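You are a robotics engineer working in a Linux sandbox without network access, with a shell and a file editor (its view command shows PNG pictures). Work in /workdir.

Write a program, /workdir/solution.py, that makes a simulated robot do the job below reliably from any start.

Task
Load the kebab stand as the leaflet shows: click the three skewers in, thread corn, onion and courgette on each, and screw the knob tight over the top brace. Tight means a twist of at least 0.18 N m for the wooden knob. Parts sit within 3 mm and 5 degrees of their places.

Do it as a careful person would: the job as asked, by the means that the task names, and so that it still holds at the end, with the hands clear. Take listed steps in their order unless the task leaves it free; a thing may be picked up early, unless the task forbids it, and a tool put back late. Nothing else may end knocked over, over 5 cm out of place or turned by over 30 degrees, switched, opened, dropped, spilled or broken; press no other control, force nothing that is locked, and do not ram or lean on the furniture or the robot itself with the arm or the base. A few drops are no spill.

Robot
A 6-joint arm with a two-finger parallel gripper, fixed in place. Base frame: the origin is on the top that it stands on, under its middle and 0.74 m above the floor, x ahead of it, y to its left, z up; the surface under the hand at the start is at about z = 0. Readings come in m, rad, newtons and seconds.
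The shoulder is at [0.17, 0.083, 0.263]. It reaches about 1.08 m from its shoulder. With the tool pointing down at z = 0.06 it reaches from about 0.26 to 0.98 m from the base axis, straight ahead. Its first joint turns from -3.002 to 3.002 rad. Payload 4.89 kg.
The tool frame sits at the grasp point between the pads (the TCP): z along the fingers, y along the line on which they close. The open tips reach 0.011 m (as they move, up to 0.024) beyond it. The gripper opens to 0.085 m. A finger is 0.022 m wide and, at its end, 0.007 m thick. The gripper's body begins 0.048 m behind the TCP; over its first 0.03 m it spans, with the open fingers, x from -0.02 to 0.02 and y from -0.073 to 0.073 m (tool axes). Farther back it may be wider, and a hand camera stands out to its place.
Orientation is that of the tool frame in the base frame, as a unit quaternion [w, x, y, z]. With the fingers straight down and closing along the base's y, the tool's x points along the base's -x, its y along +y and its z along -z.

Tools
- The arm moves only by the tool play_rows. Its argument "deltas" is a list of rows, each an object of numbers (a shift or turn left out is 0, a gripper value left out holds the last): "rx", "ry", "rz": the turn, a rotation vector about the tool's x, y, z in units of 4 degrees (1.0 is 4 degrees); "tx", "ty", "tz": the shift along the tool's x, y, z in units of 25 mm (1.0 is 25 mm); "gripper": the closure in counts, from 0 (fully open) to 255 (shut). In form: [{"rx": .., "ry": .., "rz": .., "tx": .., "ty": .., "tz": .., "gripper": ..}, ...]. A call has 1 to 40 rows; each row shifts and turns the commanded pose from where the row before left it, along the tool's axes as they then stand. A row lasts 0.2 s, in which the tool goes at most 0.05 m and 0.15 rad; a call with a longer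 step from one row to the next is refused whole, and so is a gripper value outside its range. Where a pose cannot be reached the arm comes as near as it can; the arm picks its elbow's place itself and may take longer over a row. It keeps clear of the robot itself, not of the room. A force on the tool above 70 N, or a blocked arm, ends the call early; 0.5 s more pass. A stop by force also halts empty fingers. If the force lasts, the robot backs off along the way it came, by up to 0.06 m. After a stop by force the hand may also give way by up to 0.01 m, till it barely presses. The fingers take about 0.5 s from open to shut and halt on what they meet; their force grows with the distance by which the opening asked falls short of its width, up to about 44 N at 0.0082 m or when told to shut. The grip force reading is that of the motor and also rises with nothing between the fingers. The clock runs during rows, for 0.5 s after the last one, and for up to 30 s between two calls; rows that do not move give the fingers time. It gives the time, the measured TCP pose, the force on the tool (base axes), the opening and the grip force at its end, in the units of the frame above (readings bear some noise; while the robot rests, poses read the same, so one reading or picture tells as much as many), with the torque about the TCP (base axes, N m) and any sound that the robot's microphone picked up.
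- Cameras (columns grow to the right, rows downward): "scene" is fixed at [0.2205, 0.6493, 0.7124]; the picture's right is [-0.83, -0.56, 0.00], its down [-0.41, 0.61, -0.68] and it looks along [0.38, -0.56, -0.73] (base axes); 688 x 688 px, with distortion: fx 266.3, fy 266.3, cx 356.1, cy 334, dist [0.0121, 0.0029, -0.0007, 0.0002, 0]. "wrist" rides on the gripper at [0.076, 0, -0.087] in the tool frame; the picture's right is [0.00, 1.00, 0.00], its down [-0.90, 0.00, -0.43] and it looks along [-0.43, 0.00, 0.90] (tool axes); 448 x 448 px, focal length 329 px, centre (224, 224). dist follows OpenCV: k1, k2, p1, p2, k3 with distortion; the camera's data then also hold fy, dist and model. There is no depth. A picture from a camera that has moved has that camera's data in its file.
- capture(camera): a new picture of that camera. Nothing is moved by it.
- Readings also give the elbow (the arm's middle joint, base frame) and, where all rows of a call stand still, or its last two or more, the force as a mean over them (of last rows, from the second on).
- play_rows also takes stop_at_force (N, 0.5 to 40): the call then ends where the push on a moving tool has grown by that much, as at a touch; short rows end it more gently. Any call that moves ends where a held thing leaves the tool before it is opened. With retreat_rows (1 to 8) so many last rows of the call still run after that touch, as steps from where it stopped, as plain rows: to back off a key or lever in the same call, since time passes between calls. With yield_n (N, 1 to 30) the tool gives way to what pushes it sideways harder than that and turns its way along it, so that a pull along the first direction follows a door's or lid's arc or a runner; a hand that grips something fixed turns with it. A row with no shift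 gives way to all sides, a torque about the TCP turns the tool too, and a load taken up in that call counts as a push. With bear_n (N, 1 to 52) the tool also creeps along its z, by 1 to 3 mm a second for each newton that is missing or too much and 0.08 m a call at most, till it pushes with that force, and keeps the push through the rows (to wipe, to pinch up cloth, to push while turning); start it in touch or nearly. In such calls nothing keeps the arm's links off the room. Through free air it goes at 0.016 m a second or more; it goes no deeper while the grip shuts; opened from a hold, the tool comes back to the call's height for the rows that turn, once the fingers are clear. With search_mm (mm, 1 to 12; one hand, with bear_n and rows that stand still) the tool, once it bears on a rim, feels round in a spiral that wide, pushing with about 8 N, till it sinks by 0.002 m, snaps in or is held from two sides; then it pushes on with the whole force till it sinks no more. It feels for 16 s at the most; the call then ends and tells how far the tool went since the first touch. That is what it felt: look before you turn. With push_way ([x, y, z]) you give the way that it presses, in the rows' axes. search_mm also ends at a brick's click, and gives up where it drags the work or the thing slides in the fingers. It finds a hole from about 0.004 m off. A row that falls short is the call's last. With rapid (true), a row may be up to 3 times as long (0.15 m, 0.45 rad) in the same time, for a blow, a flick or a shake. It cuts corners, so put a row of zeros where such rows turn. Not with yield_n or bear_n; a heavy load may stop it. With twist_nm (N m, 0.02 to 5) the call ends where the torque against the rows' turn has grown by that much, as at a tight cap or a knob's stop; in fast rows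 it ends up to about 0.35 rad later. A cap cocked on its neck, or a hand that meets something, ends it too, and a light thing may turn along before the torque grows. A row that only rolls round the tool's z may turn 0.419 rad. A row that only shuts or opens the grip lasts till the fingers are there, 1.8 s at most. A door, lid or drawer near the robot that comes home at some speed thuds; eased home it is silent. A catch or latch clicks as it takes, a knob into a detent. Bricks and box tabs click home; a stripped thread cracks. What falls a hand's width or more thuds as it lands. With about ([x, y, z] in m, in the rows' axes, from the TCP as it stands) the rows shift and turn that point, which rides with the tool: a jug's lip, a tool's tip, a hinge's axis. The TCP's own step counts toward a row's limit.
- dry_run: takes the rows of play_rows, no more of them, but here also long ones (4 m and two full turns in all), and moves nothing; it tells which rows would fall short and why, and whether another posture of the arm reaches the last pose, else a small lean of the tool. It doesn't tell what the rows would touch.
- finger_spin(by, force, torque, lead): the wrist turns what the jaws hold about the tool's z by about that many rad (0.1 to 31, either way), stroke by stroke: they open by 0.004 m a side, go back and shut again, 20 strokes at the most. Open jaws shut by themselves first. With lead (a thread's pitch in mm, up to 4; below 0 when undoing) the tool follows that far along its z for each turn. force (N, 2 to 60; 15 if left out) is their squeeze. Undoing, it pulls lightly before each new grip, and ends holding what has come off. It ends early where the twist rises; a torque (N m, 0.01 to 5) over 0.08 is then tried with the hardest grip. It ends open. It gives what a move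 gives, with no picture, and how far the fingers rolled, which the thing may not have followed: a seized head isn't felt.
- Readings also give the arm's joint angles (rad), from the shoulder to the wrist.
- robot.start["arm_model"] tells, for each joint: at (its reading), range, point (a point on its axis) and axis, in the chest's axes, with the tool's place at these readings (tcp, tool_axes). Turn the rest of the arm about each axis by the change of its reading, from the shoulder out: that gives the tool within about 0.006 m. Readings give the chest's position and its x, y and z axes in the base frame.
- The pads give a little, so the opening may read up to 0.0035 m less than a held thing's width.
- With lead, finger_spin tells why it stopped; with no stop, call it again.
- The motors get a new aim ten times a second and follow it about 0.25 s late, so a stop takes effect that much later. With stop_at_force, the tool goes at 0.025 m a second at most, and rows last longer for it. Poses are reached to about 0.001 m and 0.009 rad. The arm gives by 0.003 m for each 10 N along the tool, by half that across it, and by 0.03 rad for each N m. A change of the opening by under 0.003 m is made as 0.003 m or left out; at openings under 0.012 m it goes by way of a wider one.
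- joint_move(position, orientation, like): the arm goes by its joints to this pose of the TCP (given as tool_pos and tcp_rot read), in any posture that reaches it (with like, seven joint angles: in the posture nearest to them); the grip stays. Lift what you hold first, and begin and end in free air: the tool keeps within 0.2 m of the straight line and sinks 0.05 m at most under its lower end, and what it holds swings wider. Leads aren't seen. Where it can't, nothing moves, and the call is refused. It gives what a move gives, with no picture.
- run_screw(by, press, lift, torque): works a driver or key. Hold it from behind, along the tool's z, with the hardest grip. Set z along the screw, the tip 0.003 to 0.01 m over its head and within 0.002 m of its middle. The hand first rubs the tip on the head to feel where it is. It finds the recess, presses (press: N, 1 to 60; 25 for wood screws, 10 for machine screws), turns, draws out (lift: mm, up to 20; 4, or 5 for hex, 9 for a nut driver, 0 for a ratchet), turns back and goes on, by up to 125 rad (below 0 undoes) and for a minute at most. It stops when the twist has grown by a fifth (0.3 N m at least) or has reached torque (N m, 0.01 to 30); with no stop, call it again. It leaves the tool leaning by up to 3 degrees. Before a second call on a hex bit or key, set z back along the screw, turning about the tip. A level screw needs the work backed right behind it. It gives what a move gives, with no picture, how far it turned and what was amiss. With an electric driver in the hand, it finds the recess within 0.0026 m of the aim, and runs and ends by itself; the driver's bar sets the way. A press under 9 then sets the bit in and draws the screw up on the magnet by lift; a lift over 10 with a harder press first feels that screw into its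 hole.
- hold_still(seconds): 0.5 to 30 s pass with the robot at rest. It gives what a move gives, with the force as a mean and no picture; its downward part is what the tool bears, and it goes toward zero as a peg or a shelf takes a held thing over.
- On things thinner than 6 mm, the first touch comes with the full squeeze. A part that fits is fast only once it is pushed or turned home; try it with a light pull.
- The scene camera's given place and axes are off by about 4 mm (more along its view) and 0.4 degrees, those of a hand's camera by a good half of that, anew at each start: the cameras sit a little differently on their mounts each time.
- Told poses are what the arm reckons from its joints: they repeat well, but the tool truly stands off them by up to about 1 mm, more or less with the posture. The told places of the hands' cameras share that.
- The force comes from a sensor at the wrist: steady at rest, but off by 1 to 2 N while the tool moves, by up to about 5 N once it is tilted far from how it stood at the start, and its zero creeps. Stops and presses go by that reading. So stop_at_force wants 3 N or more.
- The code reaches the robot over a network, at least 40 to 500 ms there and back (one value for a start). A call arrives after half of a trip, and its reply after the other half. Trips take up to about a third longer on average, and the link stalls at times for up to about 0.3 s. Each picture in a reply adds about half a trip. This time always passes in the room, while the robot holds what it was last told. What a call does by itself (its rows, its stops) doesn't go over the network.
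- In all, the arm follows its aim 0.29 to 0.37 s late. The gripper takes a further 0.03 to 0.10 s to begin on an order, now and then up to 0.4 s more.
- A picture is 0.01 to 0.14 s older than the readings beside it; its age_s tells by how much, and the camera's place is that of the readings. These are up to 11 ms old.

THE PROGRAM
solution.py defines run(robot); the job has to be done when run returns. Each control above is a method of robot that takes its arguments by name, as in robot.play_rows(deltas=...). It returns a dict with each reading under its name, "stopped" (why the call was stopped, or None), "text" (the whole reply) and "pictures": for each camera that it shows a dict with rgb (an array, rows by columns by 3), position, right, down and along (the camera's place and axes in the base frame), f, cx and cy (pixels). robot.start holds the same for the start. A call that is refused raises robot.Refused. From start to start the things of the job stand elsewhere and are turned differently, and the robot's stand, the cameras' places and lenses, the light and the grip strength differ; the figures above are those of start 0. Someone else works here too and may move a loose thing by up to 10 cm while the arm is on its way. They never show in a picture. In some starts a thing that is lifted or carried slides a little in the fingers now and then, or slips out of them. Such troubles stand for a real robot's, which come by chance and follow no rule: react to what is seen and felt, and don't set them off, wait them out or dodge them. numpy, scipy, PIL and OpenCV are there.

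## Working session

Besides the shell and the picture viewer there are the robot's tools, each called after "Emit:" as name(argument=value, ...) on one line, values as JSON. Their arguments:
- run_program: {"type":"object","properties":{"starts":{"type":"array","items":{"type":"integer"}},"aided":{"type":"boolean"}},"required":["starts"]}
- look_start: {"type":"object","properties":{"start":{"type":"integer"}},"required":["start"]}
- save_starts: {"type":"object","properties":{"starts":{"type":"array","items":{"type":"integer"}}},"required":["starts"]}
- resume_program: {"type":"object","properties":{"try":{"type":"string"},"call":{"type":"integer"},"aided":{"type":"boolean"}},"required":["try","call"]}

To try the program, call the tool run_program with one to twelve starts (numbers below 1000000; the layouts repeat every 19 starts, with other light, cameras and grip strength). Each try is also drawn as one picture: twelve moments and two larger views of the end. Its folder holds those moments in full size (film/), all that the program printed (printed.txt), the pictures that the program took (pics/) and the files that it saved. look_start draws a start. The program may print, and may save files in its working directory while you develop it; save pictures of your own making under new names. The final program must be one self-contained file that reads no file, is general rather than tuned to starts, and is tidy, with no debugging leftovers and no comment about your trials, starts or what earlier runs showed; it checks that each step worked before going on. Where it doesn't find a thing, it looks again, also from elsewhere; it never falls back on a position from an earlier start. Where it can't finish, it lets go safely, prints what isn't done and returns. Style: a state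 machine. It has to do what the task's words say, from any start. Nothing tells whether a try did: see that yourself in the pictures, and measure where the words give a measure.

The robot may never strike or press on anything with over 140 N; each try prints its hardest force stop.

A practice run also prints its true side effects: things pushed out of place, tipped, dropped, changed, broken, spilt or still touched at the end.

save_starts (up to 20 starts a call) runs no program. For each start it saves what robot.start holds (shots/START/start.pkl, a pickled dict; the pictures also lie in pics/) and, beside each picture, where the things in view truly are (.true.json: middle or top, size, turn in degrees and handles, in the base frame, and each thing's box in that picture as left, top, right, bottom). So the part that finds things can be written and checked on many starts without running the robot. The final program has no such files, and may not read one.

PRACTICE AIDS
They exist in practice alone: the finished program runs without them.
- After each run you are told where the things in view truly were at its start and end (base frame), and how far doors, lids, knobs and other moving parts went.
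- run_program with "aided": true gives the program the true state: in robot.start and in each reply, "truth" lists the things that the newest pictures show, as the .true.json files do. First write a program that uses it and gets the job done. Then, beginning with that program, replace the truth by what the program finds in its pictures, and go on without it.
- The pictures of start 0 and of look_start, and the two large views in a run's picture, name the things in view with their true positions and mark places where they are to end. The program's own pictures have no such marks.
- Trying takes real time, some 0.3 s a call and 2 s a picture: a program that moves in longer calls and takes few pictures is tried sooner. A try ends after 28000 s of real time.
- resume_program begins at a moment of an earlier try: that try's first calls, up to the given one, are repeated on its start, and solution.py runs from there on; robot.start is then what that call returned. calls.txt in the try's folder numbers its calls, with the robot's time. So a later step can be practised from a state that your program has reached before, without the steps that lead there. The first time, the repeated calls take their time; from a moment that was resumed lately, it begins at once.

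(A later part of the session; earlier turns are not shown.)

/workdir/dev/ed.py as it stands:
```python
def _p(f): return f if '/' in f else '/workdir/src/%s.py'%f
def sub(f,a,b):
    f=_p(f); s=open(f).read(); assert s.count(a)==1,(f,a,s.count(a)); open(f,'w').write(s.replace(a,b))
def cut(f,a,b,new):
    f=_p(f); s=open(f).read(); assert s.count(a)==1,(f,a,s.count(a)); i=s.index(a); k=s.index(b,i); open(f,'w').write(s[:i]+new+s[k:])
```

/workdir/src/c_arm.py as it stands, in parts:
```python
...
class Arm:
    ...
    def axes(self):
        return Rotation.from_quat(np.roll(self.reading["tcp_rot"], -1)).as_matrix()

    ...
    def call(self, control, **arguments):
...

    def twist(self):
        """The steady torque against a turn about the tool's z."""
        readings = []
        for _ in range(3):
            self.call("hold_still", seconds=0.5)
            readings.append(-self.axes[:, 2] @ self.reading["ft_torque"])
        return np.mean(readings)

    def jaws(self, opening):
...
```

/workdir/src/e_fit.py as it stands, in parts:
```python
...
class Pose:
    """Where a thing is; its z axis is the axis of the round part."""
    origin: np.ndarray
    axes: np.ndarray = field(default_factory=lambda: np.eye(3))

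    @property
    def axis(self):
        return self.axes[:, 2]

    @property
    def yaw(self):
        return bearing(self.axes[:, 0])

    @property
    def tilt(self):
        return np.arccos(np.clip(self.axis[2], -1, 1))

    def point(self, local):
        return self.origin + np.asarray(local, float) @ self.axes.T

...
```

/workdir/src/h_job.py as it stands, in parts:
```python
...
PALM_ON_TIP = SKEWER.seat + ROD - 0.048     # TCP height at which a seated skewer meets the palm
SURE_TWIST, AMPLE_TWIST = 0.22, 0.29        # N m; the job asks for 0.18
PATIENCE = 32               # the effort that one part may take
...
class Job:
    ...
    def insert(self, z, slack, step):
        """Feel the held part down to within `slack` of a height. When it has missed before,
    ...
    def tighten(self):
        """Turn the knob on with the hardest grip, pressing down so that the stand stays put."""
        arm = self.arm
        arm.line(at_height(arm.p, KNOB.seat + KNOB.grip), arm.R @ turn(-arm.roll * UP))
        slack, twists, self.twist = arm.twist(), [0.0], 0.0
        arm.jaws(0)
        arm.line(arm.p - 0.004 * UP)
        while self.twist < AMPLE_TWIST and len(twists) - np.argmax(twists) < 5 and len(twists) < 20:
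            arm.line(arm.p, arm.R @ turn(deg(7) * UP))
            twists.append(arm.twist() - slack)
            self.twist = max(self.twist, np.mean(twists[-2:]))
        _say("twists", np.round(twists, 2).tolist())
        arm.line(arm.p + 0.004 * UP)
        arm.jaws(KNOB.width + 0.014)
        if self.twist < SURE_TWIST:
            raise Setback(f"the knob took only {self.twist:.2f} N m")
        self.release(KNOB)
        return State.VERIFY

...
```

```bash
cd /workdir && cat > /tmp/e.py <<'EOF'
import sys; sys.path.insert(0,'dev')
from ed import *
sub('c_arm','''    def twist(self):
        """The steady torque against a turn about the tool's z."""
        readings = []
        for _ in range(3):
            self.call("hold_still", seconds=0.5)
            readings.append(-self.axes[:, 2] @ self.reading["ft_torque"])
        return np.mean(readings)
''','''    def twist_at_rest(self):
        readings = []
        for _ in range(4):
            self.call("hold_still", seconds=0.5)
            readings.append(self.twist)
        return np.mean(readings)
''')
sub('c_arm','''    @property
    def gap(self):''','''    @property
    def twist(self):
        """The torque against a turn about the tool's z."""
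        return -self.axes[:, 2] @ self.reading["ft_torque"]

    @property
    def gap(self):''')
sub('h_job','slack, twists, self.twist = arm.twist(), [0.0], 0.0','slack, twists, self.twist = arm.twist_at_rest(), [0.0], 0.0')
sub('h_job','twists.append(arm.twist() - slack)','twists.append(arm.twist - slack)')
sub('h_job','len(twists) - np.argmax(twists) < 5 and len(twists) < 20','len(twists) - np.argmax(twists) < 7 and len(twists) < 22')
sub('h_job','SURE_TWIST, AMPLE_TWIST = 0.22, 0.29 ','SURE_TWIST, AMPLE_TWIST = 0.24, 0.33 ')
EOF
python3 /tmp/e.py && cat src/a_head.py src/b_geom.py src/d_view.py src/e_fit.py
```

```text
"""Load the vegetable kebab stand: skewers, corn, onion, courgette, top brace, knob.

The parts are found with the hand camera, each is looked at again just before it is
gripped, and the stand is measured again just before a part goes on. Lengths are in
metres, angles in radians, forces in newtons.
"""
import contextlib
import copy
import enum
import heapq
import itertools
import re
from dataclasses import dataclass, field, replace

import cv2
import numpy as np
from scipy import ndimage
from scipy.optimize import least_squares
from scipy.spatial import KDTree
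from scipy.spatial.transform import Rotation

UP = np.array([0.0, 0.0, 1.0])
TOOL_DOWN = np.diag([-1.0, 1.0, -1.0])
deg = np.radians


# ---------------------------------------------------------------- geometry

def turn(rotvec):
    return Rotation.from_rotvec(np.array(rotvec, float)).as_matrix()


def rotvec(matrix):
    return Rotation.from_matrix(matrix).as_rotvec()


def norm(v):
    return np.linalg.norm(v, axis=-1)


def unit(v):
    return np.asarray(v, float) / (norm(v)[..., None] + 1e-12)


def wrap(angle, period=2 * np.pi):
    return (angle + period / 2) % period - period / 2


def level(angle):
    """Level unit vector(s) with this bearing."""
    return np.stack([np.cos(angle), np.sin(angle), np.zeros_like(angle)], -1)


def bearing(v):
    return np.arctan2(v[1], v[0])


def at_height(p, z):
    return np.array([p[0], p[1], z])


def flat_distance(a, b):
    return norm(np.asarray(a)[..., :2] - np.asarray(b)[..., :2])


def swing(axis):
    """The shortest rotation that takes the vertical to this axis."""
    normal = np.cross(UP, axis)
    return turn(normal / max(norm(normal), 1e-9) * np.arctan2(norm(normal), axis[2]))


def attitude(heading, lean=0.0, cant=0.0):
    """Tool axes for fingers that point down, with the camera looking towards `heading`;
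    `lean` swings the finger tips that way, and `cant` swings them along the closing line."""
    return Rotation.from_euler("ZYX", [heading, -lean, cant]).as_matrix() @ TOOL_DOWN


# ---------------------------------------------------------------- pictures

CAMERA_AT = np.array([0.076, 0.0, -0.087])     # in the tool frame
TABLE_BLUE = np.array([0.78, 1.0, 1.11])


def tip_reach(gap):
    """How far the finger tips stand beyond the TCP at this opening."""
    return np.sqrt(0.057 ** 2 - (gap / 2 - 0.006) ** 2) - 0.0328


def finger_boxes(gap):
    """Both fingers as (low corner, high corner) boxes in the tool frame."""
    half, tip = gap / 2, tip_reach(gap)
    left = [((-0.011, half, tip - 0.018), (0.011, half + 0.008, tip)),
            ((-0.012, half, tip - 0.040), (0.012, half + 0.018, tip - 0.018)),
            ((-0.020, half, tip - 0.070), (0.020, 0.050 + 0.27 * gap, tip - 0.040))]
    return left + [((a[0], -b[1], a[2]), (b[0], -a[1], b[2])) for a, b in left]


def corners(box):
    return np.array(list(itertools.product(*zip(*box))))


class View:
    """A picture with its camera, whose stated pose is corrected by `mount` along its own axes
    and by `bias` along the base's."""

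    def __init__(self, picture, mount=np.zeros(6), bias=np.zeros(3)):
        self.picture, self.bias = picture, bias
        self.rgb = np.asarray(picture["rgb"], np.float32)
        self.stated = np.array([picture[k] for k in ("right", "down", "along")], float).T
        self.mount(mount)
        self.clear = np.ones(self.rgb.shape[:2], np.float32)
        self.shades = {}
        self.balance()

    def mount(self, correction):
        self.origin = self.picture["position"] - self.bias + self.stated @ correction[:3]
        self.axes = self.stated @ turn(correction[3:])

    def balance(self):
        """Scale the colours so that the blue table looks the same in any light."""
        smooth = cv2.GaussianBlur(self.rgb, (0, 0), 1.5)
        r, g, b = np.moveaxis(smooth, -1, 0)
        bluish = (b > 1.17 * r) & (g > 1.12 * r) & (b > 0.93 * g) & (g > 0.6 * np.median(g))
        table = np.median(smooth[bluish], 0) if bluish.mean() > 0.01 else 110 * TABLE_BLUE
        self.colour = (self.rgb * TABLE_BLUE / table).astype(np.float32)

    def without(self, clouds):
        """A copy that leaves out of account what the hulls of these clouds of points cover."""
        view = copy.copy(self)
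        view.clear = self.clear.copy()
        for points in clouds:
            ahead = points[(points - self.origin) @ self.axes[:, 2] > 0.01]
            if len(ahead):
                hull = cv2.convexHull(np.round(self.pixels(ahead)).astype(np.int32))
                cv2.fillConvexPoly(view.clear, hull, 0.0)
                cv2.polylines(view.clear, [hull], True, 0.0, 9)
        return view

    def pixels(self, points):
        x, y, z = np.moveaxis((points - self.origin) @ self.axes, -1, 0)
        behind = z < 1e-3
        x, y = (np.where(behind, 3.0, np.clip(v / np.maximum(z, 1e-3), -3, 3)) for v in (x, y))
        k1, k2, p1, p2, k3 = self.picture.get("dist", np.zeros(5))
        s = np.minimum(x * x + y * y, 4.0)
        radial = 1 + s * (k1 + s * (k2 + s * k3))
        u = x * radial + 2 * p1 * x * y + p2 * (s + 2 * x * x)
        v = y * radial + p1 * (s + 2 * y * y) + 2 * p2 * x * y
        f = self.picture["f"]
        return np.stack([self.picture["cx"] - 0.5 + f * u,
                         self.picture["cy"] - 0.5 + self.picture.get("fy", f) * v], -1)

    def sample(self, points):
        """Colours at a 2-D array of points in space, and whether each is in plain sight."""
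        uv = self.pixels(points).astype(np.float32)
        colour = cv2.remap(self.colour, uv, None, cv2.INTER_CUBIC, borderMode=cv2.BORDER_REPLICATE)
        return np.maximum(colour, 0.01), cv2.remap(self.clear, uv, None, cv2.INTER_LINEAR) > 0.99

    def share(self, shade, points):
        """How well a 2-D array of points matches a shade, from 0 to 1; NaN where hidden."""
        if shade not in self.shades:
            self.shades[shade] = np.float32(shade(cv2.GaussianBlur(self.colour, (0, 0), 0.7) + 0.01))
        shown = np.where(self.clear > 0, self.shades[shade], np.float32("nan"))
        return cv2.remap(shown, self.pixels(points).astype(np.float32), None, cv2.INTER_LINEAR,
                         borderValue=np.nan)

    def covers(self, points):
        """Which of a 2-D array of points the picture shows well: not steeply, not at its edge."""
        inside = ndimage.binary_erosion(self.clear, iterations=14).astype(np.float32)
        shown = cv2.remap(inside, self.pixels(points).astype(np.float32), None, cv2.INTER_NEAREST)
        return (shown > 0) & (self.slant(points) < deg(42))

    def slide(self, points, anchor, normal=UP):
        """Move points along their lines of sight onto a plane."""
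        rays = points - self.origin
        return self.origin + rays * (((anchor - self.origin) @ normal) / (rays @ normal))[..., None]

    def slant(self, points):
        """How far from the vertical the lines of sight to these points are."""
        return np.arctan2(flat_distance(points, self.origin), self.origin[2] - points[..., 2])


class Chart:
    """A square, level grid of points, for pictures redrawn as if seen from straight above."""

    def __init__(self, centre, half, cell):
        self.cell = cell
        ticks = np.arange(-round(half / cell), round(half / cell) + 1) * cell
        x, y = np.meshgrid(ticks, ticks, indexing="ij")
        self.points = np.asarray(centre, float) + np.stack([x, y, 0 * x], -1)

    def ring_mean(self, image, inner, outer):
        n = int(np.ceil(outer / self.cell))
        r = np.hypot(*np.mgrid[-n:n + 1, -n:n + 1]) * self.cell
        kernel = np.clip(np.minimum(outer - r, r - inner if inner else 1) / self.cell + 0.5, 0, 1)
        return cv2.filter2D(image.astype(np.float32), -1, kernel / kernel.sum())

    def peaks(self, score, floor, spacing, most=12):
        top = score == ndimage.maximum_filter(score, size=2 * int(spacing / self.cell) + 1)
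        found = np.argwhere(top & (score > floor))
        return [self.points[i, j] for i, j in sorted(found, key=lambda ij: -score[tuple(ij)])[:most]]


def rings(centre, radii, count=48, axis=UP):
    """Points on concentric circles: an array of radii by bearings by 3."""
    spokes = level(np.arange(count) * 2 * np.pi / count) @ swing(axis).T
    return centre + np.asarray(radii)[:, None, None] * spokes


def light(colour):
    return colour.mean(-1)


def blueness(colour):
    return (colour[..., 2] - colour[..., 0]) / (colour[..., 2] + colour[..., 0])



def shade_of(*ranges):
    """A test for colours within any of these ranges of red/green, blue/green and lightness."""
    def shade(colour):
        tones = np.dstack([colour[..., ::2] / colour[..., 1:2], light(colour)])
        inside = [(np.minimum(tones - low, high - tones) / [0.12, 0.08, 0.35]).min(-1)
                  for low, high in ranges]
        return np.clip(np.max(inside, 0) + 0.5, 0, 1)
    return shade


def thin(colour):
    """A test for narrow things that differ from the ground by more than a shadow does."""
    ground = cv2.medianBlur(np.uint8(np.clip(100 * colour, 1, 255)), 25) / 100
    ratio = np.log((colour + 0.1) / (ground + 0.1))
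    shadow = np.clip(light(ratio), -0.35, 0)
    contrast = np.hypot(light(ratio) - shadow, 1.5 * norm(ratio - light(ratio)[..., None]))
    contrast = cv2.GaussianBlur(contrast, (0, 0), 0.7)
    return np.clip(3 * contrast / np.maximum(cv2.dilate(contrast, np.ones((5, 5))), 0.22) - 0.8, 0, 1)


STEEL = shade_of(((0.86, 0.82, 0.80), (1.16, 1.10, 9.00)))
YELLOW = shade_of(((0.90, 0.00, 0.20), (1.60, 0.60, 9.00)), ((0.95, 0.00, 1.30), (1.11, 0.80, 9.00)))
PURPLE = shade_of(((0.92, 1.03, 0.15), (3.00, 3.00, 9.00)))
GREEN = shade_of(((0.00, 0.40, 0.15), (1.02, 0.93, 9.00)), ((0.00, 0.40, 0.10), (0.68, 1.10, 0.70)))
BROWN = shade_of(((0.98, 0.76, 0.10), (1.45, 1.02, 1.05)))

# ---------------------------------------------------------------- measuring round edges

@dataclass
class Pose:
    """Where a thing is; its z axis is the axis of the round part."""
    origin: np.ndarray
    axes: np.ndarray = field(default_factory=lambda: np.eye(3))

    @property
    def axis(self):
        return self.axes[:, 2]

    @property
    def yaw(self):
        return bearing(self.axes[:, 0])

    @property
    def tilt(self):
        return np.arccos(np.clip(self.axis[2], -1, 1))

    def point(self, local):
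        return self.origin + np.asarray(local, float) @ self.axes.T

    def changed(self, by):
        """Shifted and turned along its own axes."""
        return Pose(self.point(by[:3]), self.axes @ turn(by[3:]))

    def seen_from(self, p, R):
        return Pose(R.T @ (self.origin - p), R.T @ self.axes)

    def carried_by(self, p, R):
        return Pose(p + R @ self.origin, R @ self.axes)


def green(colour):
    return colour[..., 1]


def blue(colour):
    return colour[..., 2]


def whiteness(colour):
    return colour.min(-1)


def not_blue(colour):
    return -2 * blueness(colour)


@dataclass
class Circle:
    """A round edge of a thing, across which `signal` falls on the way out."""
    centre: tuple
    radius: float
    signal: object = green
    oval: float = 0.0        # how far it may be out of round
    depth: float = 0.0       # for an outline: the height of the cylinder below it
    band: float = 0.002      # how wide the surfaces on its two sides are


@dataclass
class Fit:
    pose: Pose
    support: np.ndarray      # for each circle, the share of its edge that was found in place
    error: float
    radii: np.ndarray
    mount: np.ndarray


SPOKES = 64


def edge_points(view, pose, circle, reach):
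    """Lines of sight to a circle's edge (camera frame), searched within `reach` of its guess."""
    step = 0.0002
    centre = pose.point(np.array(circle.centre) - circle.depth / 2 * UP)
    pixel = norm(centre - view.origin) / view.picture["f"]
    span = int(max(circle.band, 1.5 * pixel) / step)
    n = int(reach / step) + span
    points = rings(centre, circle.radius + np.arange(-n, n + 1) * step, SPOKES, pose.axis)
    ends = view.slide(centre + circle.depth / 2 * pose.axis, centre, pose.axis) - centre
    points += np.sign((points[-1] - centre) @ ends)[:, None] * ends
    colour, clear = view.sample(points)
    signal = circle.signal(colour)
    broad = ndimage.correlate1d(signal, np.r_[np.ones(span), 0, -np.ones(span)] / span, axis=0)
    sharp = -ndimage.gaussian_filter1d(signal, 0.6 * pixel / step, axis=0, order=1)
    coarse = span + np.argmax(broad[span:-span], 0)
    near = abs(np.arange(len(signal))[:, None] - coarse) <= max(0.0008, pixel) / step
    best = np.clip(np.argmax(np.where(near, sharp, -9), 0), 1, len(signal) - 2)
    spoke = np.arange(SPOKES)
    a, b, c = (sharp[best + k, spoke] for k in (-1, 0, 1))
    good = ((b >= a) & (b >= c) & (broad[coarse, spoke] > 0.1)
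            & ndimage.minimum_filter1d(clear, 2 * span, axis=0)[best, spoke])
    between = (a - c) / np.minimum(2 * (a - 2 * b + c), -1e-9)
    found = points[best, spoke] + between[:, None] * (points[1] - points[0])
    return (found[good] - view.origin) @ view.axes, clear[n].sum()


def edge_offsets(view, pose, circle, rays, shape):
    """How far outside a circle these lines of sight pass."""
    points = view.origin + rays @ view.axes.T

    def in_plane(drop):
        centre = pose.point(np.array(circle.centre) - drop * UP)
        return ((view.slide(points, centre, pose.axis) - centre) @ pose.axes)[:, :2]

    out = in_plane(0.0)
    if circle.depth:
        down = in_plane(circle.depth) - out
        out = out + down * np.clip(-(out * down).sum(1) / (down * down).sum(1), 0, 1)[:, None]
    twice = 2 * np.arctan2(out[:, 1], out[:, 0])
    return norm(out) - circle.radius - shape @ [np.ones_like(twice), np.cos(twice), np.sin(twice)]


def fit_circles(views, pose, circles, give, reaches=(0.003, 0.0015), mount=None):
    """Fit a thing's pose to its round edges. `give` tells how far each of the six coordinates
    may be off (0: it is known). With `mount`, the camera's mounting is fitted as well."""
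    pairs = list(itertools.product(views, enumerate(circles)))
    scale = np.r_[give, np.repeat([0.003, deg(0.3)], 3) * (mount is not None),
                  np.ravel([(0.0006, c.oval, c.oval) for c in circles])]
    free = scale > 0
    values = np.zeros(len(scale))
    if mount is not None:
        values[6:12] = mount
        for view in views:
            view.mount(mount)

    def offsets(x):
        values[free] = x * scale[free]
        if mount is not None:
            for view in views:
                view.mount(values[6:12])
        shapes, moved = values[12:].reshape(-1, 3), pose.changed(values[:6])
        return [edge_offsets(view, moved, circle, points, shapes[k])
                for (view, (k, circle)), (points, _) in zip(pairs, edges)]

    def cost(x, tolerance):
        off = np.concatenate(offsets(x)) / tolerance
        return np.r_[np.sign(off) * np.sqrt(np.log1p(off ** 2)), stiffness * x]

    stiffness = np.r_[np.ones(6), np.full(6, 5.0), np.ones(3 * len(circles))][free]
    for reach in reaches:
        now = pose.changed(values[:6])
        edges = [edge_points(view, now, circle, reach) for view, (_, circle) in pairs]
        rest = offsets(least_squares(cost, values[free] / scale[free], args=(reach / 5,),
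                                     xtol=1e-5, ftol=1e-5, x_scale="jac").x)
    hits, seen = np.zeros((2, len(circles)))
    for (_, (k, circle)), (_, visible), off in zip(pairs, edges, rest):
        hits[k] += (abs(off) < 0.0008 + circle.oval / 2).sum()
        seen[k] += max(visible, SPOKES / 2)
    rest = np.concatenate(rest)
    return Fit(pose.changed(values[:6]), hits / seen, np.median(abs(rest)) if len(rest) else 1.0,
               values[12::3] + [c.radius for c in circles], values[6:12].copy())
```

```bash
cd /workdir && cat src/f_kit.py src/f_lost.py
```

```text
# ---------------------------------------------------------------- the kit

PITCH_RADIUS = 0.0535       # of the sockets round the post, and of the brace's eyes
PLACES = PITCH_RADIUS * level(np.arange(3) * 2 * np.pi / 3)
TRAY_RADIUS, SOCKET_TOP, POST_TOP = 0.0888, 0.0237, 0.156
ROD, PEG = 0.114, 0.023     # a skewer's length above and below the top of its collar
THREAD, THREAD_PITCH = 34, 1.25     # how far the knob turns to its seat, and mm per turn
BOARD_TOP = 0.008
RACK_PITCH = 0.055          # between the holes of the block that the skewers stand in
RACK_TOP = np.mgrid[-0.026:0.026:7j, -0.026:0.026:7j, 0.024:0.024:1j].reshape(3, -1).T     # round a hole


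@dataclass(eq=False)
class Kind:
    """A kind of part. Its origin is the middle of its top face (a skewer's: of its collar)."""
    name: str
    count: int
    top: float          # height of that face where the part waits
    seat: float         # and on the stand
    width: float        # between the pads
    grip: float         # where the TCP holds it, above that face
    circles: list
    body: list          # upright cylinders: (centre of the top, radius, height)
    shades: tuple = ()  # of these cylinders

    @property
    def depth(self):
        return max(height - top[2] for top, _, height in self.body)

    @property
    def middle(self):
        """The height of the middle of its first and thickest cylinder."""
        return self.body[0][0][2] - self.body[0][2] / 2


def slice_kind(name, height, seat, width, grip, face, shade, signal=green):
    return Kind(name, 3, height, seat, width, grip, [Circle((0, 0, 0), face, signal, face / 33)],
                [(0 * UP, width / 2, height)], (shade,))


SKEWER = Kind("skewer", 3, 0.032, 0.034, 0.005, 0.072, [Circle((0, 0, 0), 0.0129, blue)],
              [(0 * UP, 0.0125, 0.008), (-0.008 * UP, 0.0035, PEG - 0.008), (ROD * UP, 0.0025, ROD)],
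              (STEEL, STEEL, thin))
CORN = slice_kind("corn wheel", 0.030, 0.064, 0.044, 0.004, 0.0135, YELLOW, blue)    # by its core
ONION = slice_kind("onion slice", 0.024, 0.088, 0.043, 0.008, 0.0202, PURPLE)
COURGETTE = slice_kind("courgette slice", 0.027, 0.115, 0.041, 0.005, 0.0200, GREEN)
BRACE = Kind("top brace", 1, 0.018, 0.148, 0.032, 0.012,
             [Circle((0, 0, 0), 0.0157, whiteness)]
             + [Circle(eye - 0.014 * UP, 0.0098, whiteness) for eye in PLACES],
             [(0 * UP, 0.016, 0.018)]
             + [(eye * out - 0.014 * UP, 0.009, 0.004) for eye in PLACES for out in (0.6, 1)])
KNOB = Kind("knob", 1, 0.031, 0.179, 0.032, 0.002,
            [Circle((0, 0, -0.003), 0.0152, not_blue, depth=0.016)],
            [(-0.001 * UP, 0.0155, 0.020), (-0.021 * UP, 0.009, 0.010)], (BROWN, YELLOW))
SLICES = (CORN, ONION, COURGETTE)
SLICE_RIM = Circle((0, 0, 0), 0.021, oval=0.0008)
LEAFLET_ORDER = (SKEWER, *SLICES, BRACE, KNOB)


def surface(pose, body):
    """Points on the walls of a thing's cylinders."""
    return pose.point(np.vstack([
        rings(np.array(top) - drop * UP, [radius], max(6, int(radius * 900)))[0]
        for top, radius, height in body for drop in np.linspace(0, height, 2 + int(height / 0.01))]))


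@dataclass(eq=False)
class Part:
    kind: Kind
    pose: Pose
    stray: bool = False     # it has fallen or tipped, and is known by its outline only

    def surface(self):
        return surface(self.pose, self.kind.body)


class Stand:
    """The stand's pose, and the parts that have been seen to sit on it."""

    def __init__(self, pose):
        self.pose = pose
        self.loads = []     # (kind, place) in the order of loading; the post is place None

    def seat(self, kind, place):
        offset = 0 if place is None else PLACES[place]
        return Pose(self.pose.point(offset + kind.seat * UP), self.pose.axes)

    def free_places(self, kind):
        return [place for place in (range(3) if kind.count == 3 else [None])
                if (kind, place) not in self.loads]

    def uppermost(self, place):
        return next((kind for kind, at in reversed(self.loads) if at == place), None)

    def circles(self):
        """The tray's rim and whatever is uppermost at each socket."""
        circles = [Circle((0, 0, 0.016), TRAY_RADIUS, not_blue)]
        for place, offset in enumerate(PLACES):
            kind = self.uppermost(place)
            circles.append(replace(kind.circles[0], centre=offset + kind.seat * UP) if kind
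                           else Circle(offset + SOCKET_TOP * UP, 0.0103))
        return circles

    def columns(self):
        """Clouds of points: on the post, and on what each place carries."""
        loads = {place: [surface(self.seat(kind, at), kind.body) for kind, at in self.loads if at == place]
                 for _, place in self.loads}
        return [surface(self.pose, [(POST_TOP * UP, 0.006, POST_TOP)]), *map(np.vstack, loads.values())]

    def surface(self):
        body = [(0.018 * UP, TRAY_RADIUS, 0.018)] + [(at + SOCKET_TOP * UP, 0.01, 0.01) for at in PLACES]
        return np.vstack([surface(self.pose, body), *self.columns()])


# ---------------------------------------------------------------- finding things

def is_table(colour):
    return blueness(colour) > 0.08


def which_slice(view, pose):
    """Corn is yellow round a pale core; an onion's skin is purple, a courgette's green."""
    colour = view.sample(rings(pose.origin, [0.008, 0.016, 0.020], axis=pose.axis))[0]
    core, outer, skin = np.median(colour / colour[..., 1:2], 1)
    if skin[0] + skin[2] > 1.96:
        return ONION
    return CORN if core[2] - outer[2] > 0.04 else COURGETTE


def shows_brass(view, point):
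    """From above, the knob's neck shows only when the knob has tipped over."""
    return np.nan_to_num(view.share(YELLOW, rings(point, np.linspace(0.004, 0.022, 10)))).mean() > 0.03


def candidates(view, chart):
    """Spots in a picture that look like loose parts: (kind, point); any slice counts as onion."""
    colour, clear = view.sample(chart.points)
    red, grn, blu = np.moveaxis(colour, -1, 0)
    bright, table, mean = light(colour), is_table(colour), chart.ring_mean
    wood = (red > 1.04 * grn) & (blu < 0.88 * grn)
    brown = (red > grn) & (red > 1.12 * blu) & (bright < 1.3)
    core, face = mean(bright, 0.006, 0.0115), mean(bright, 0.012, 0.017)
    hole = (core - mean(bright, 0, 0.003)) * (core > 1.15)
    pale = ndimage.grey_closing(bright, 3) > 1.1    # bridges an onion's dark rings
    collar = mean(blu, 0.004, 0.011)
    white = (bright > 1.05) & (blu > 0.9 * grn) & ~table
    scores = (
        (BRACE, hole * (mean(white, 0.007, 0.012) > 0.8) * (mean(white, 0.02, 0.04) < 0.5), 0.2),
        (ONION, hole * (mean(pale, 0.006, 0.017) > 0.85) * (face - mean(bright, 0.024, 0.029) > 0.15), 0.2),
        (SKEWER, (collar - mean(blu, 0.014, 0.019)) * (collar > 1.15)
         * (mean(wood, 0.015, 0.022) > 0.6), 0.3),
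        (KNOB, mean(brown, 0, 0.021) * (mean(brown, 0, 0.011) > 0.8)
         * (mean(table, 0.024, 0.032) > 0.55), 0.4))
    in_sight = (mean(clear, 0, 0.022) > 0.92) & (view.slant(chart.points) < deg(48))
    return [(kind, point) for kind, score, floor in scores
            for point in chart.peaks(score * in_sight, floor, 0.016)]


def fit_part(views, kind, pose, rise=0.0, tilt=0.0, reaches=(0.0035, 0.0012)):
    """Fit a part's pose to the pictures; None if they do not show such a part there."""
    fit = fit_circles(views, pose, kind.circles,
                      [0.003, 0.003, rise, tilt, tilt, 0.05 * (kind is BRACE)], reaches)
    sound = fit.support.mean() > 0.6 and abs(fit.radii[0] - kind.circles[0].radius) < 0.0016
    return fit.pose if sound else None


def fit_slice(view, point):
    """The kind and the pose of the slice near a point, or None for both."""
    rim = fit_circles([view], Pose(point), [SLICE_RIM], [0.003, 0.003, 0, 0.1, 0.1, 0], (0.0035,))
    if rim.support[0] < 0.55:
        return None, None
    kind = which_slice(view, rim.pose)
    guess = Pose(view.slide(rim.pose.origin, (kind.top + BOARD_TOP / 2) * UP), rim.pose.axes)
    faint = kind is CORN and norm(point - view.origin) > 0.35     # its core's edge, from afar
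    return kind, fit_part([view], kind, guess, tilt=0.1) or (guess if faint else None)


def fit_brace(view, point):
    """The brace with its hub near a point, flat on the table or propped up on one side."""
    fits = []
    for rise, tilt in [(0, 0 * UP)] + [(0.015, 0.3 * way) for way in level(deg(np.arange(0, 360, 60)))]:
        hub = Pose(view.slide(point, (BRACE.top + rise) * UP), turn(tilt))
        arms = rings(hub.point(-0.014 * UP), np.linspace(0.03, 0.06, 8), 120, hub.axis)
        threefold = np.fft.fft(whiteness(view.sample(arms)[0]).mean(0))[3] / 120
        if abs(threefold) > 0.04:
            guess = hub.changed(np.r_[0, 0, 0, -np.angle(threefold) / 3 * UP])
            fits.append(fit_circles([view], guess, BRACE.circles, [0.003, 0.003, rise, *[10 * rise] * 2, 0.05],
                                    (0.006, 0.003, 0.0012)))
            if not rise and fits[0].support.min() > 0.6:
                break
    best = max(fits, key=lambda fit: fit.support.sum(), default=None)
    return best.pose if best and best.support.mean() > 0.6 else None


def find_parts(view, chart):
    """The loose parts that one picture shows within a chart."""
    parts = []
    for kind, point in candidates(view, chart):
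        if any(flat_distance(view.slide(point, part.pose.origin), part.pose.origin) < 0.02
               for part in parts):
            continue
        if kind is BRACE:
            pose = fit_brace(view, point)
        elif kind in SLICES:
            kind, pose = fit_slice(view, point)
        elif kind is KNOB and view.slant(point) < deg(30) and shows_brass(view, point):
            continue
        else:
            middle = view.slide(point, (0.017 if kind is KNOB else kind.top) * UP)
            pose = fit_part([view], kind, Pose(at_height(middle, kind.top)))
        if pose:
            parts.append(Part(kind, pose))
    return parts


def measure_part(views, sightings, kind):
    """A part's pose from several pictures, given where each of them alone shows it."""
    sight = [unit(pose.origin - view.origin) for view, pose in zip(views, sightings)]
    across = [np.eye(3) - np.outer(way, way) for way in sight]
    centre = np.linalg.solve(sum(across), sum(a @ pose.origin for a, pose in zip(across, sightings)))
    guess = Pose(centre, sightings[-1].axes if kind is BRACE else np.eye(3))
    pose = fit_part(views, kind, guess, 0.005, 0.2 * (kind in (*SLICES, BRACE)), (0.003, 0.0015, 0.001))
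    if pose and pose.tilt < deg(5):
        floor = min((0, BOARD_TOP), key=lambda z: abs(z + kind.top - pose.origin[2]))
        lying = abs(floor + kind.top - pose.origin[2]) < 0.003
        flat = Pose(views[-1].slide(pose.origin, (floor + kind.top) * UP) if lying else pose.origin,
                    turn(pose.yaw * UP))
        pose = fit_part(views[-1:], kind, flat, reaches=(0.0015,))
    return pose


def fit_stand(view, stand, guess):
    fit = fit_circles([view], guess, stand.circles(), [0.005, 0.005, 0, 0, 0, 0.1],
                      (0.005, 0.003, 0.0012))
    return fit.pose if fit.support[0] > 0.25 and np.sort(fit.support[1:])[1] > 0.5 else None


def find_stand(view, stand, centre, half):
    """Search a picture for the dark tray, and turn the stand till its three tops match."""
    chart = Chart(at_height(centre, 0.016), half, 0.002)
    colour, clear = view.sample(chart.points)
    dark = (light(colour) < 0.8) & ~is_table(colour) & clear

    def share(mask, inner, outer):
        return chart.ring_mean(mask & clear, inner, outer) / (chart.ring_mean(clear, inner, outer) + 0.1)

    score = share(dark, 0.066, 0.088) * share(~dark, 0.089, 0.10)
    for point in chart.peaks(score, 0.3, 0.05, 3):
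        def brightness(pose):
            return sum(light(view.sample(rings(pose.point(c.centre), [0.75 * c.radius], 16))[0]).mean()
                       - light(view.sample(rings(pose.point(c.centre), [c.radius + 0.004], 16))[0]).mean()
                       for c in stand.circles()[1:])

        rim = fit_circles([view], Pose(at_height(point, 0)), stand.circles()[:1],
                          [0.01, 0.01, 0, 0, 0, 0], (0.008, 0.003)).pose
        turns = [Pose(rim.origin, turn((stand.pose.yaw + yaw) * UP)) for yaw in deg(np.arange(-57, 61, 3))]
        pose = fit_stand(view, stand, max(turns, key=brightness))
        if pose:
            return pose
    return None


def fit_held(view, kind, pose):
    """The pose of a part between the fingers, where it may have slid down; None if unclear."""
    def fit(slide):
        guess = pose.changed(np.r_[-slide * UP, 0, 0, 0])
        face = np.median(view.sample(rings(guess.origin, [0.6 * edge.radius], axis=pose.axis))[0][0], 0)
        circle = replace(edge, signal=lambda colour: -norm(colour - face))
        return fit_circles([view], guess, [circle], [0.0001, 0.0004, 0.004, 0, 0, 0], (0.003, 0.001))

    edge = SLICE_RIM if kind is CORN else kind.circles[0]
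    best = max(map(fit, np.arange(0, 0.06 if kind is SKEWER else 0.02, 0.004)), key=lambda fit: fit.support[0])
    return best.pose if best.support[0] > 0.6 else None


def height_over_seat(view, kind, seat):
    """How far above its seat on the stand a picture shows a part; None if it is not there."""
    edge = kind.circles[0]
    for rise in np.arange(0, 0.04 if kind in SLICES else 0.02, 0.006):
        fit = fit_circles([view], seat.changed(np.r_[rise * UP, 0, 0, 0]), [edge],
                          [0.001, 0.001, 0.002, 0, 0, 0])
        if (fit.support[0] > 0.55 and abs(fit.radii[0] - edge.radius) < 0.001
                and flat_distance(fit.pose.origin, seat.origin) < 0.003
                and (kind not in SLICES or which_slice(view, fit.pose) is kind)):
            return fit.pose.origin[2] - seat.origin[2]
    return None
# ---------------------------------------------------------------- parts that have fallen

def outline(view, origins, axes, cylinder):
    """The outline of a part's cylinder for many poses at once, as points and outward normals.
    A normal is as long as the piece of outline that it stands for."""
    top, radius, height = cylinder
    axes = axes[:, None]
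    middle = origins[:, None] + (top[2] - height / 2) * axes
    sight = unit(middle - view.origin)
    side = unit(np.cross(axes, sight))
    far, along = np.cross(side, axes), np.cross(sight, side)
    steepness, length = abs(np.vecdot(axes, sight))[..., None], np.vecdot(axes, along)[..., None]
    n, m = 1 + int(height / 0.006), 1 + int(radius / 0.003)
    wall, cap = (np.arange(n)[:, None] + 0.5) / n - 0.5, (np.arange(m)[:, None] + 0.5) / m * np.pi
    points, normals = [], []
    for way in (1, -1):
        end = middle + way * height / 2 * axes
        facing = np.sign(np.vecdot(view.origin - end, way * axes))[..., None]
        points += [middle + wall * height * axes + way * radius * side,
                   end + radius * (np.cos(cap) * side + facing * np.sin(cap) * far)]
        normals += [np.repeat(way * side * length * height / n, n, 1),
                    (steepness * np.cos(cap) * side + way * np.sin(cap) * along) * radius * np.pi / m]
    return np.hstack(points), np.hstack(normals)


def lowest_point(kind, origins, axes):
    slope = np.hypot(axes[..., 0], axes[..., 1])
    return np.min([origins[..., 2] + (top[2] - drop) * axes[..., 2] - radius * slope
                   for top, radius, height in kind.body for drop in (0, height)], 0)


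def match_outline(views, kind, middles, axes, margin):
    """For each of a part's cylinders and for many poses: the length of outline that has the
    right shade on its inside only, and the length that is in sight."""
    matched, seen = np.zeros((2, len(kind.body), len(axes)))
    for view, (k, shade) in itertools.product(views, enumerate(kind.shades)):
        points, normals = outline(view, middles - kind.middle * axes, axes, kind.body[k])
        contrast = (view.share(shade, points - min(margin, 0.7 * kind.body[k][1]) * unit(normals))
                    - 1.5 * view.share(shade, points + margin * unit(normals)))
        if k:
            rays, ahead = points - view.origin, (middles - view.origin)[:, None]
            share = np.vecdot(ahead, axes[:, None]) / np.vecdot(rays, axes[:, None])
            contrast[(share < 1) & (norm(share[..., None] * rays - ahead) < kind.body[0][1])] = np.nan
        matched[k] += np.nansum(contrast * norm(normals), 1)
        seen[k] += (np.isfinite(contrast) * norm(normals)).sum(1)
    return matched, seen


def fit_outline(views, kind, middles, axes):
    """Breed the pose that fits the pictures best from a crowd of guesses, each the middle of
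    the part's thickest cylinder and its axis. Returns the length of outline that matches
    and the pose, which is None if it fits badly."""
    rng = np.random.default_rng(0)
    lever = 0.08 if kind is SKEWER else 0.025
    crowd = np.hstack([middles, lever * axes])
    for margin in np.r_[np.geomspace(0.004, 0.001, 10), np.full(8 * len(views), 0.001)]:
        middles, axes = crowd[:, :3], unit(crowd[:, 3:])
        matched, seen = match_outline(views, kind, middles, axes, margin)
        floor = lowest_point(kind, middles - kind.middle * axes, axes)
        cost = (0.2 * seen - matched).sum(0) + 0.3 * abs(floor) + 20 * np.maximum(-0.001 - floor, 0)
        best = np.hstack([middles, lever * axes])[np.argsort(cost)[:30]]
        a, b, c = best[rng.integers(30, size=(3, 170))]
        crowd = np.vstack([best, a + rng.uniform(0, 0.9, (170, 1)) * (b - c)
                           + rng.normal(0, margin / 4, a.shape)])
    middle, axis = best[:1, :3], unit(best[:1, 3:])
    matched, seen = match_outline(views, kind, middle, axis, 0.002)
    _say("outline", kind.name, middle[0].round(4), axis[0].round(2), np.round([matched.sum() / max(seen.sum(), 1e-6), seen[0, 0] / len(views) / (2 * np.pi * kind.body[0][1]), matched[0, 0] / max(seen[0, 0], 1e-6), matched.sum() / len(views)], 2)) if matched.sum() > 0.04 else 0
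    sound = (matched.sum() > max(0.06 * len(views), 0.4 * seen.sum())
             and seen[0, 0] > 3 * kind.body[0][1] * len(views) and matched[0, 0] > 0)
    return (matched.sum(), Pose(middle[0] - kind.middle * axis[0], swing(axis[0]))) if sound else (0, None)


def find_stray(view, chart, kind):
    """The pose of a part of this kind, however it lies, that one picture shows; or None."""
    rng = np.random.default_rng(0)
    shade = np.nan_to_num(view.share(kind.shades[0], chart.points))
    size = 0.008 if kind is SKEWER else 0.014
    score = chart.ring_mean(shade, 0, size) - 1.5 * chart.ring_mean(shade, 2 * size, 3 * size)
    fits = [(0, None)]
    for point in chart.peaks(score * (view.slant(chart.points) < deg(48)), 0.2, 0.015, 10):
        axes = unit(rng.normal(size=(6000 if kind is SKEWER else 600, 3)))
        middles = view.slide(point, kind.body[0][1] * UP) + rng.normal(0, 0.002, axes.shape)
        fits.append(fit_outline([view], kind, middles, axes))
    return max(fits, key=lambda fit: fit[0])[1]


def measure_stray(views, sightings, kind):
    """A fallen part's pose from several pictures, given how each of them alone shows it."""
    rng = np.random.default_rng(0)
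    middles, axes = [], []
    for view, pose in zip(views, sightings):
        ray = pose.point(kind.middle * UP) - view.origin
        middles.append(view.origin + (1.03 - rng.exponential(0.06, (1500, 1))) * ray)
        axes += [pose.axis + rng.normal(0, 0.6, (1000, 1)) * unit(ray), rng.normal(size=(500, 3))]
    return fit_outline(views, kind, np.vstack(middles), unit(np.vstack(axes)))[1]
```

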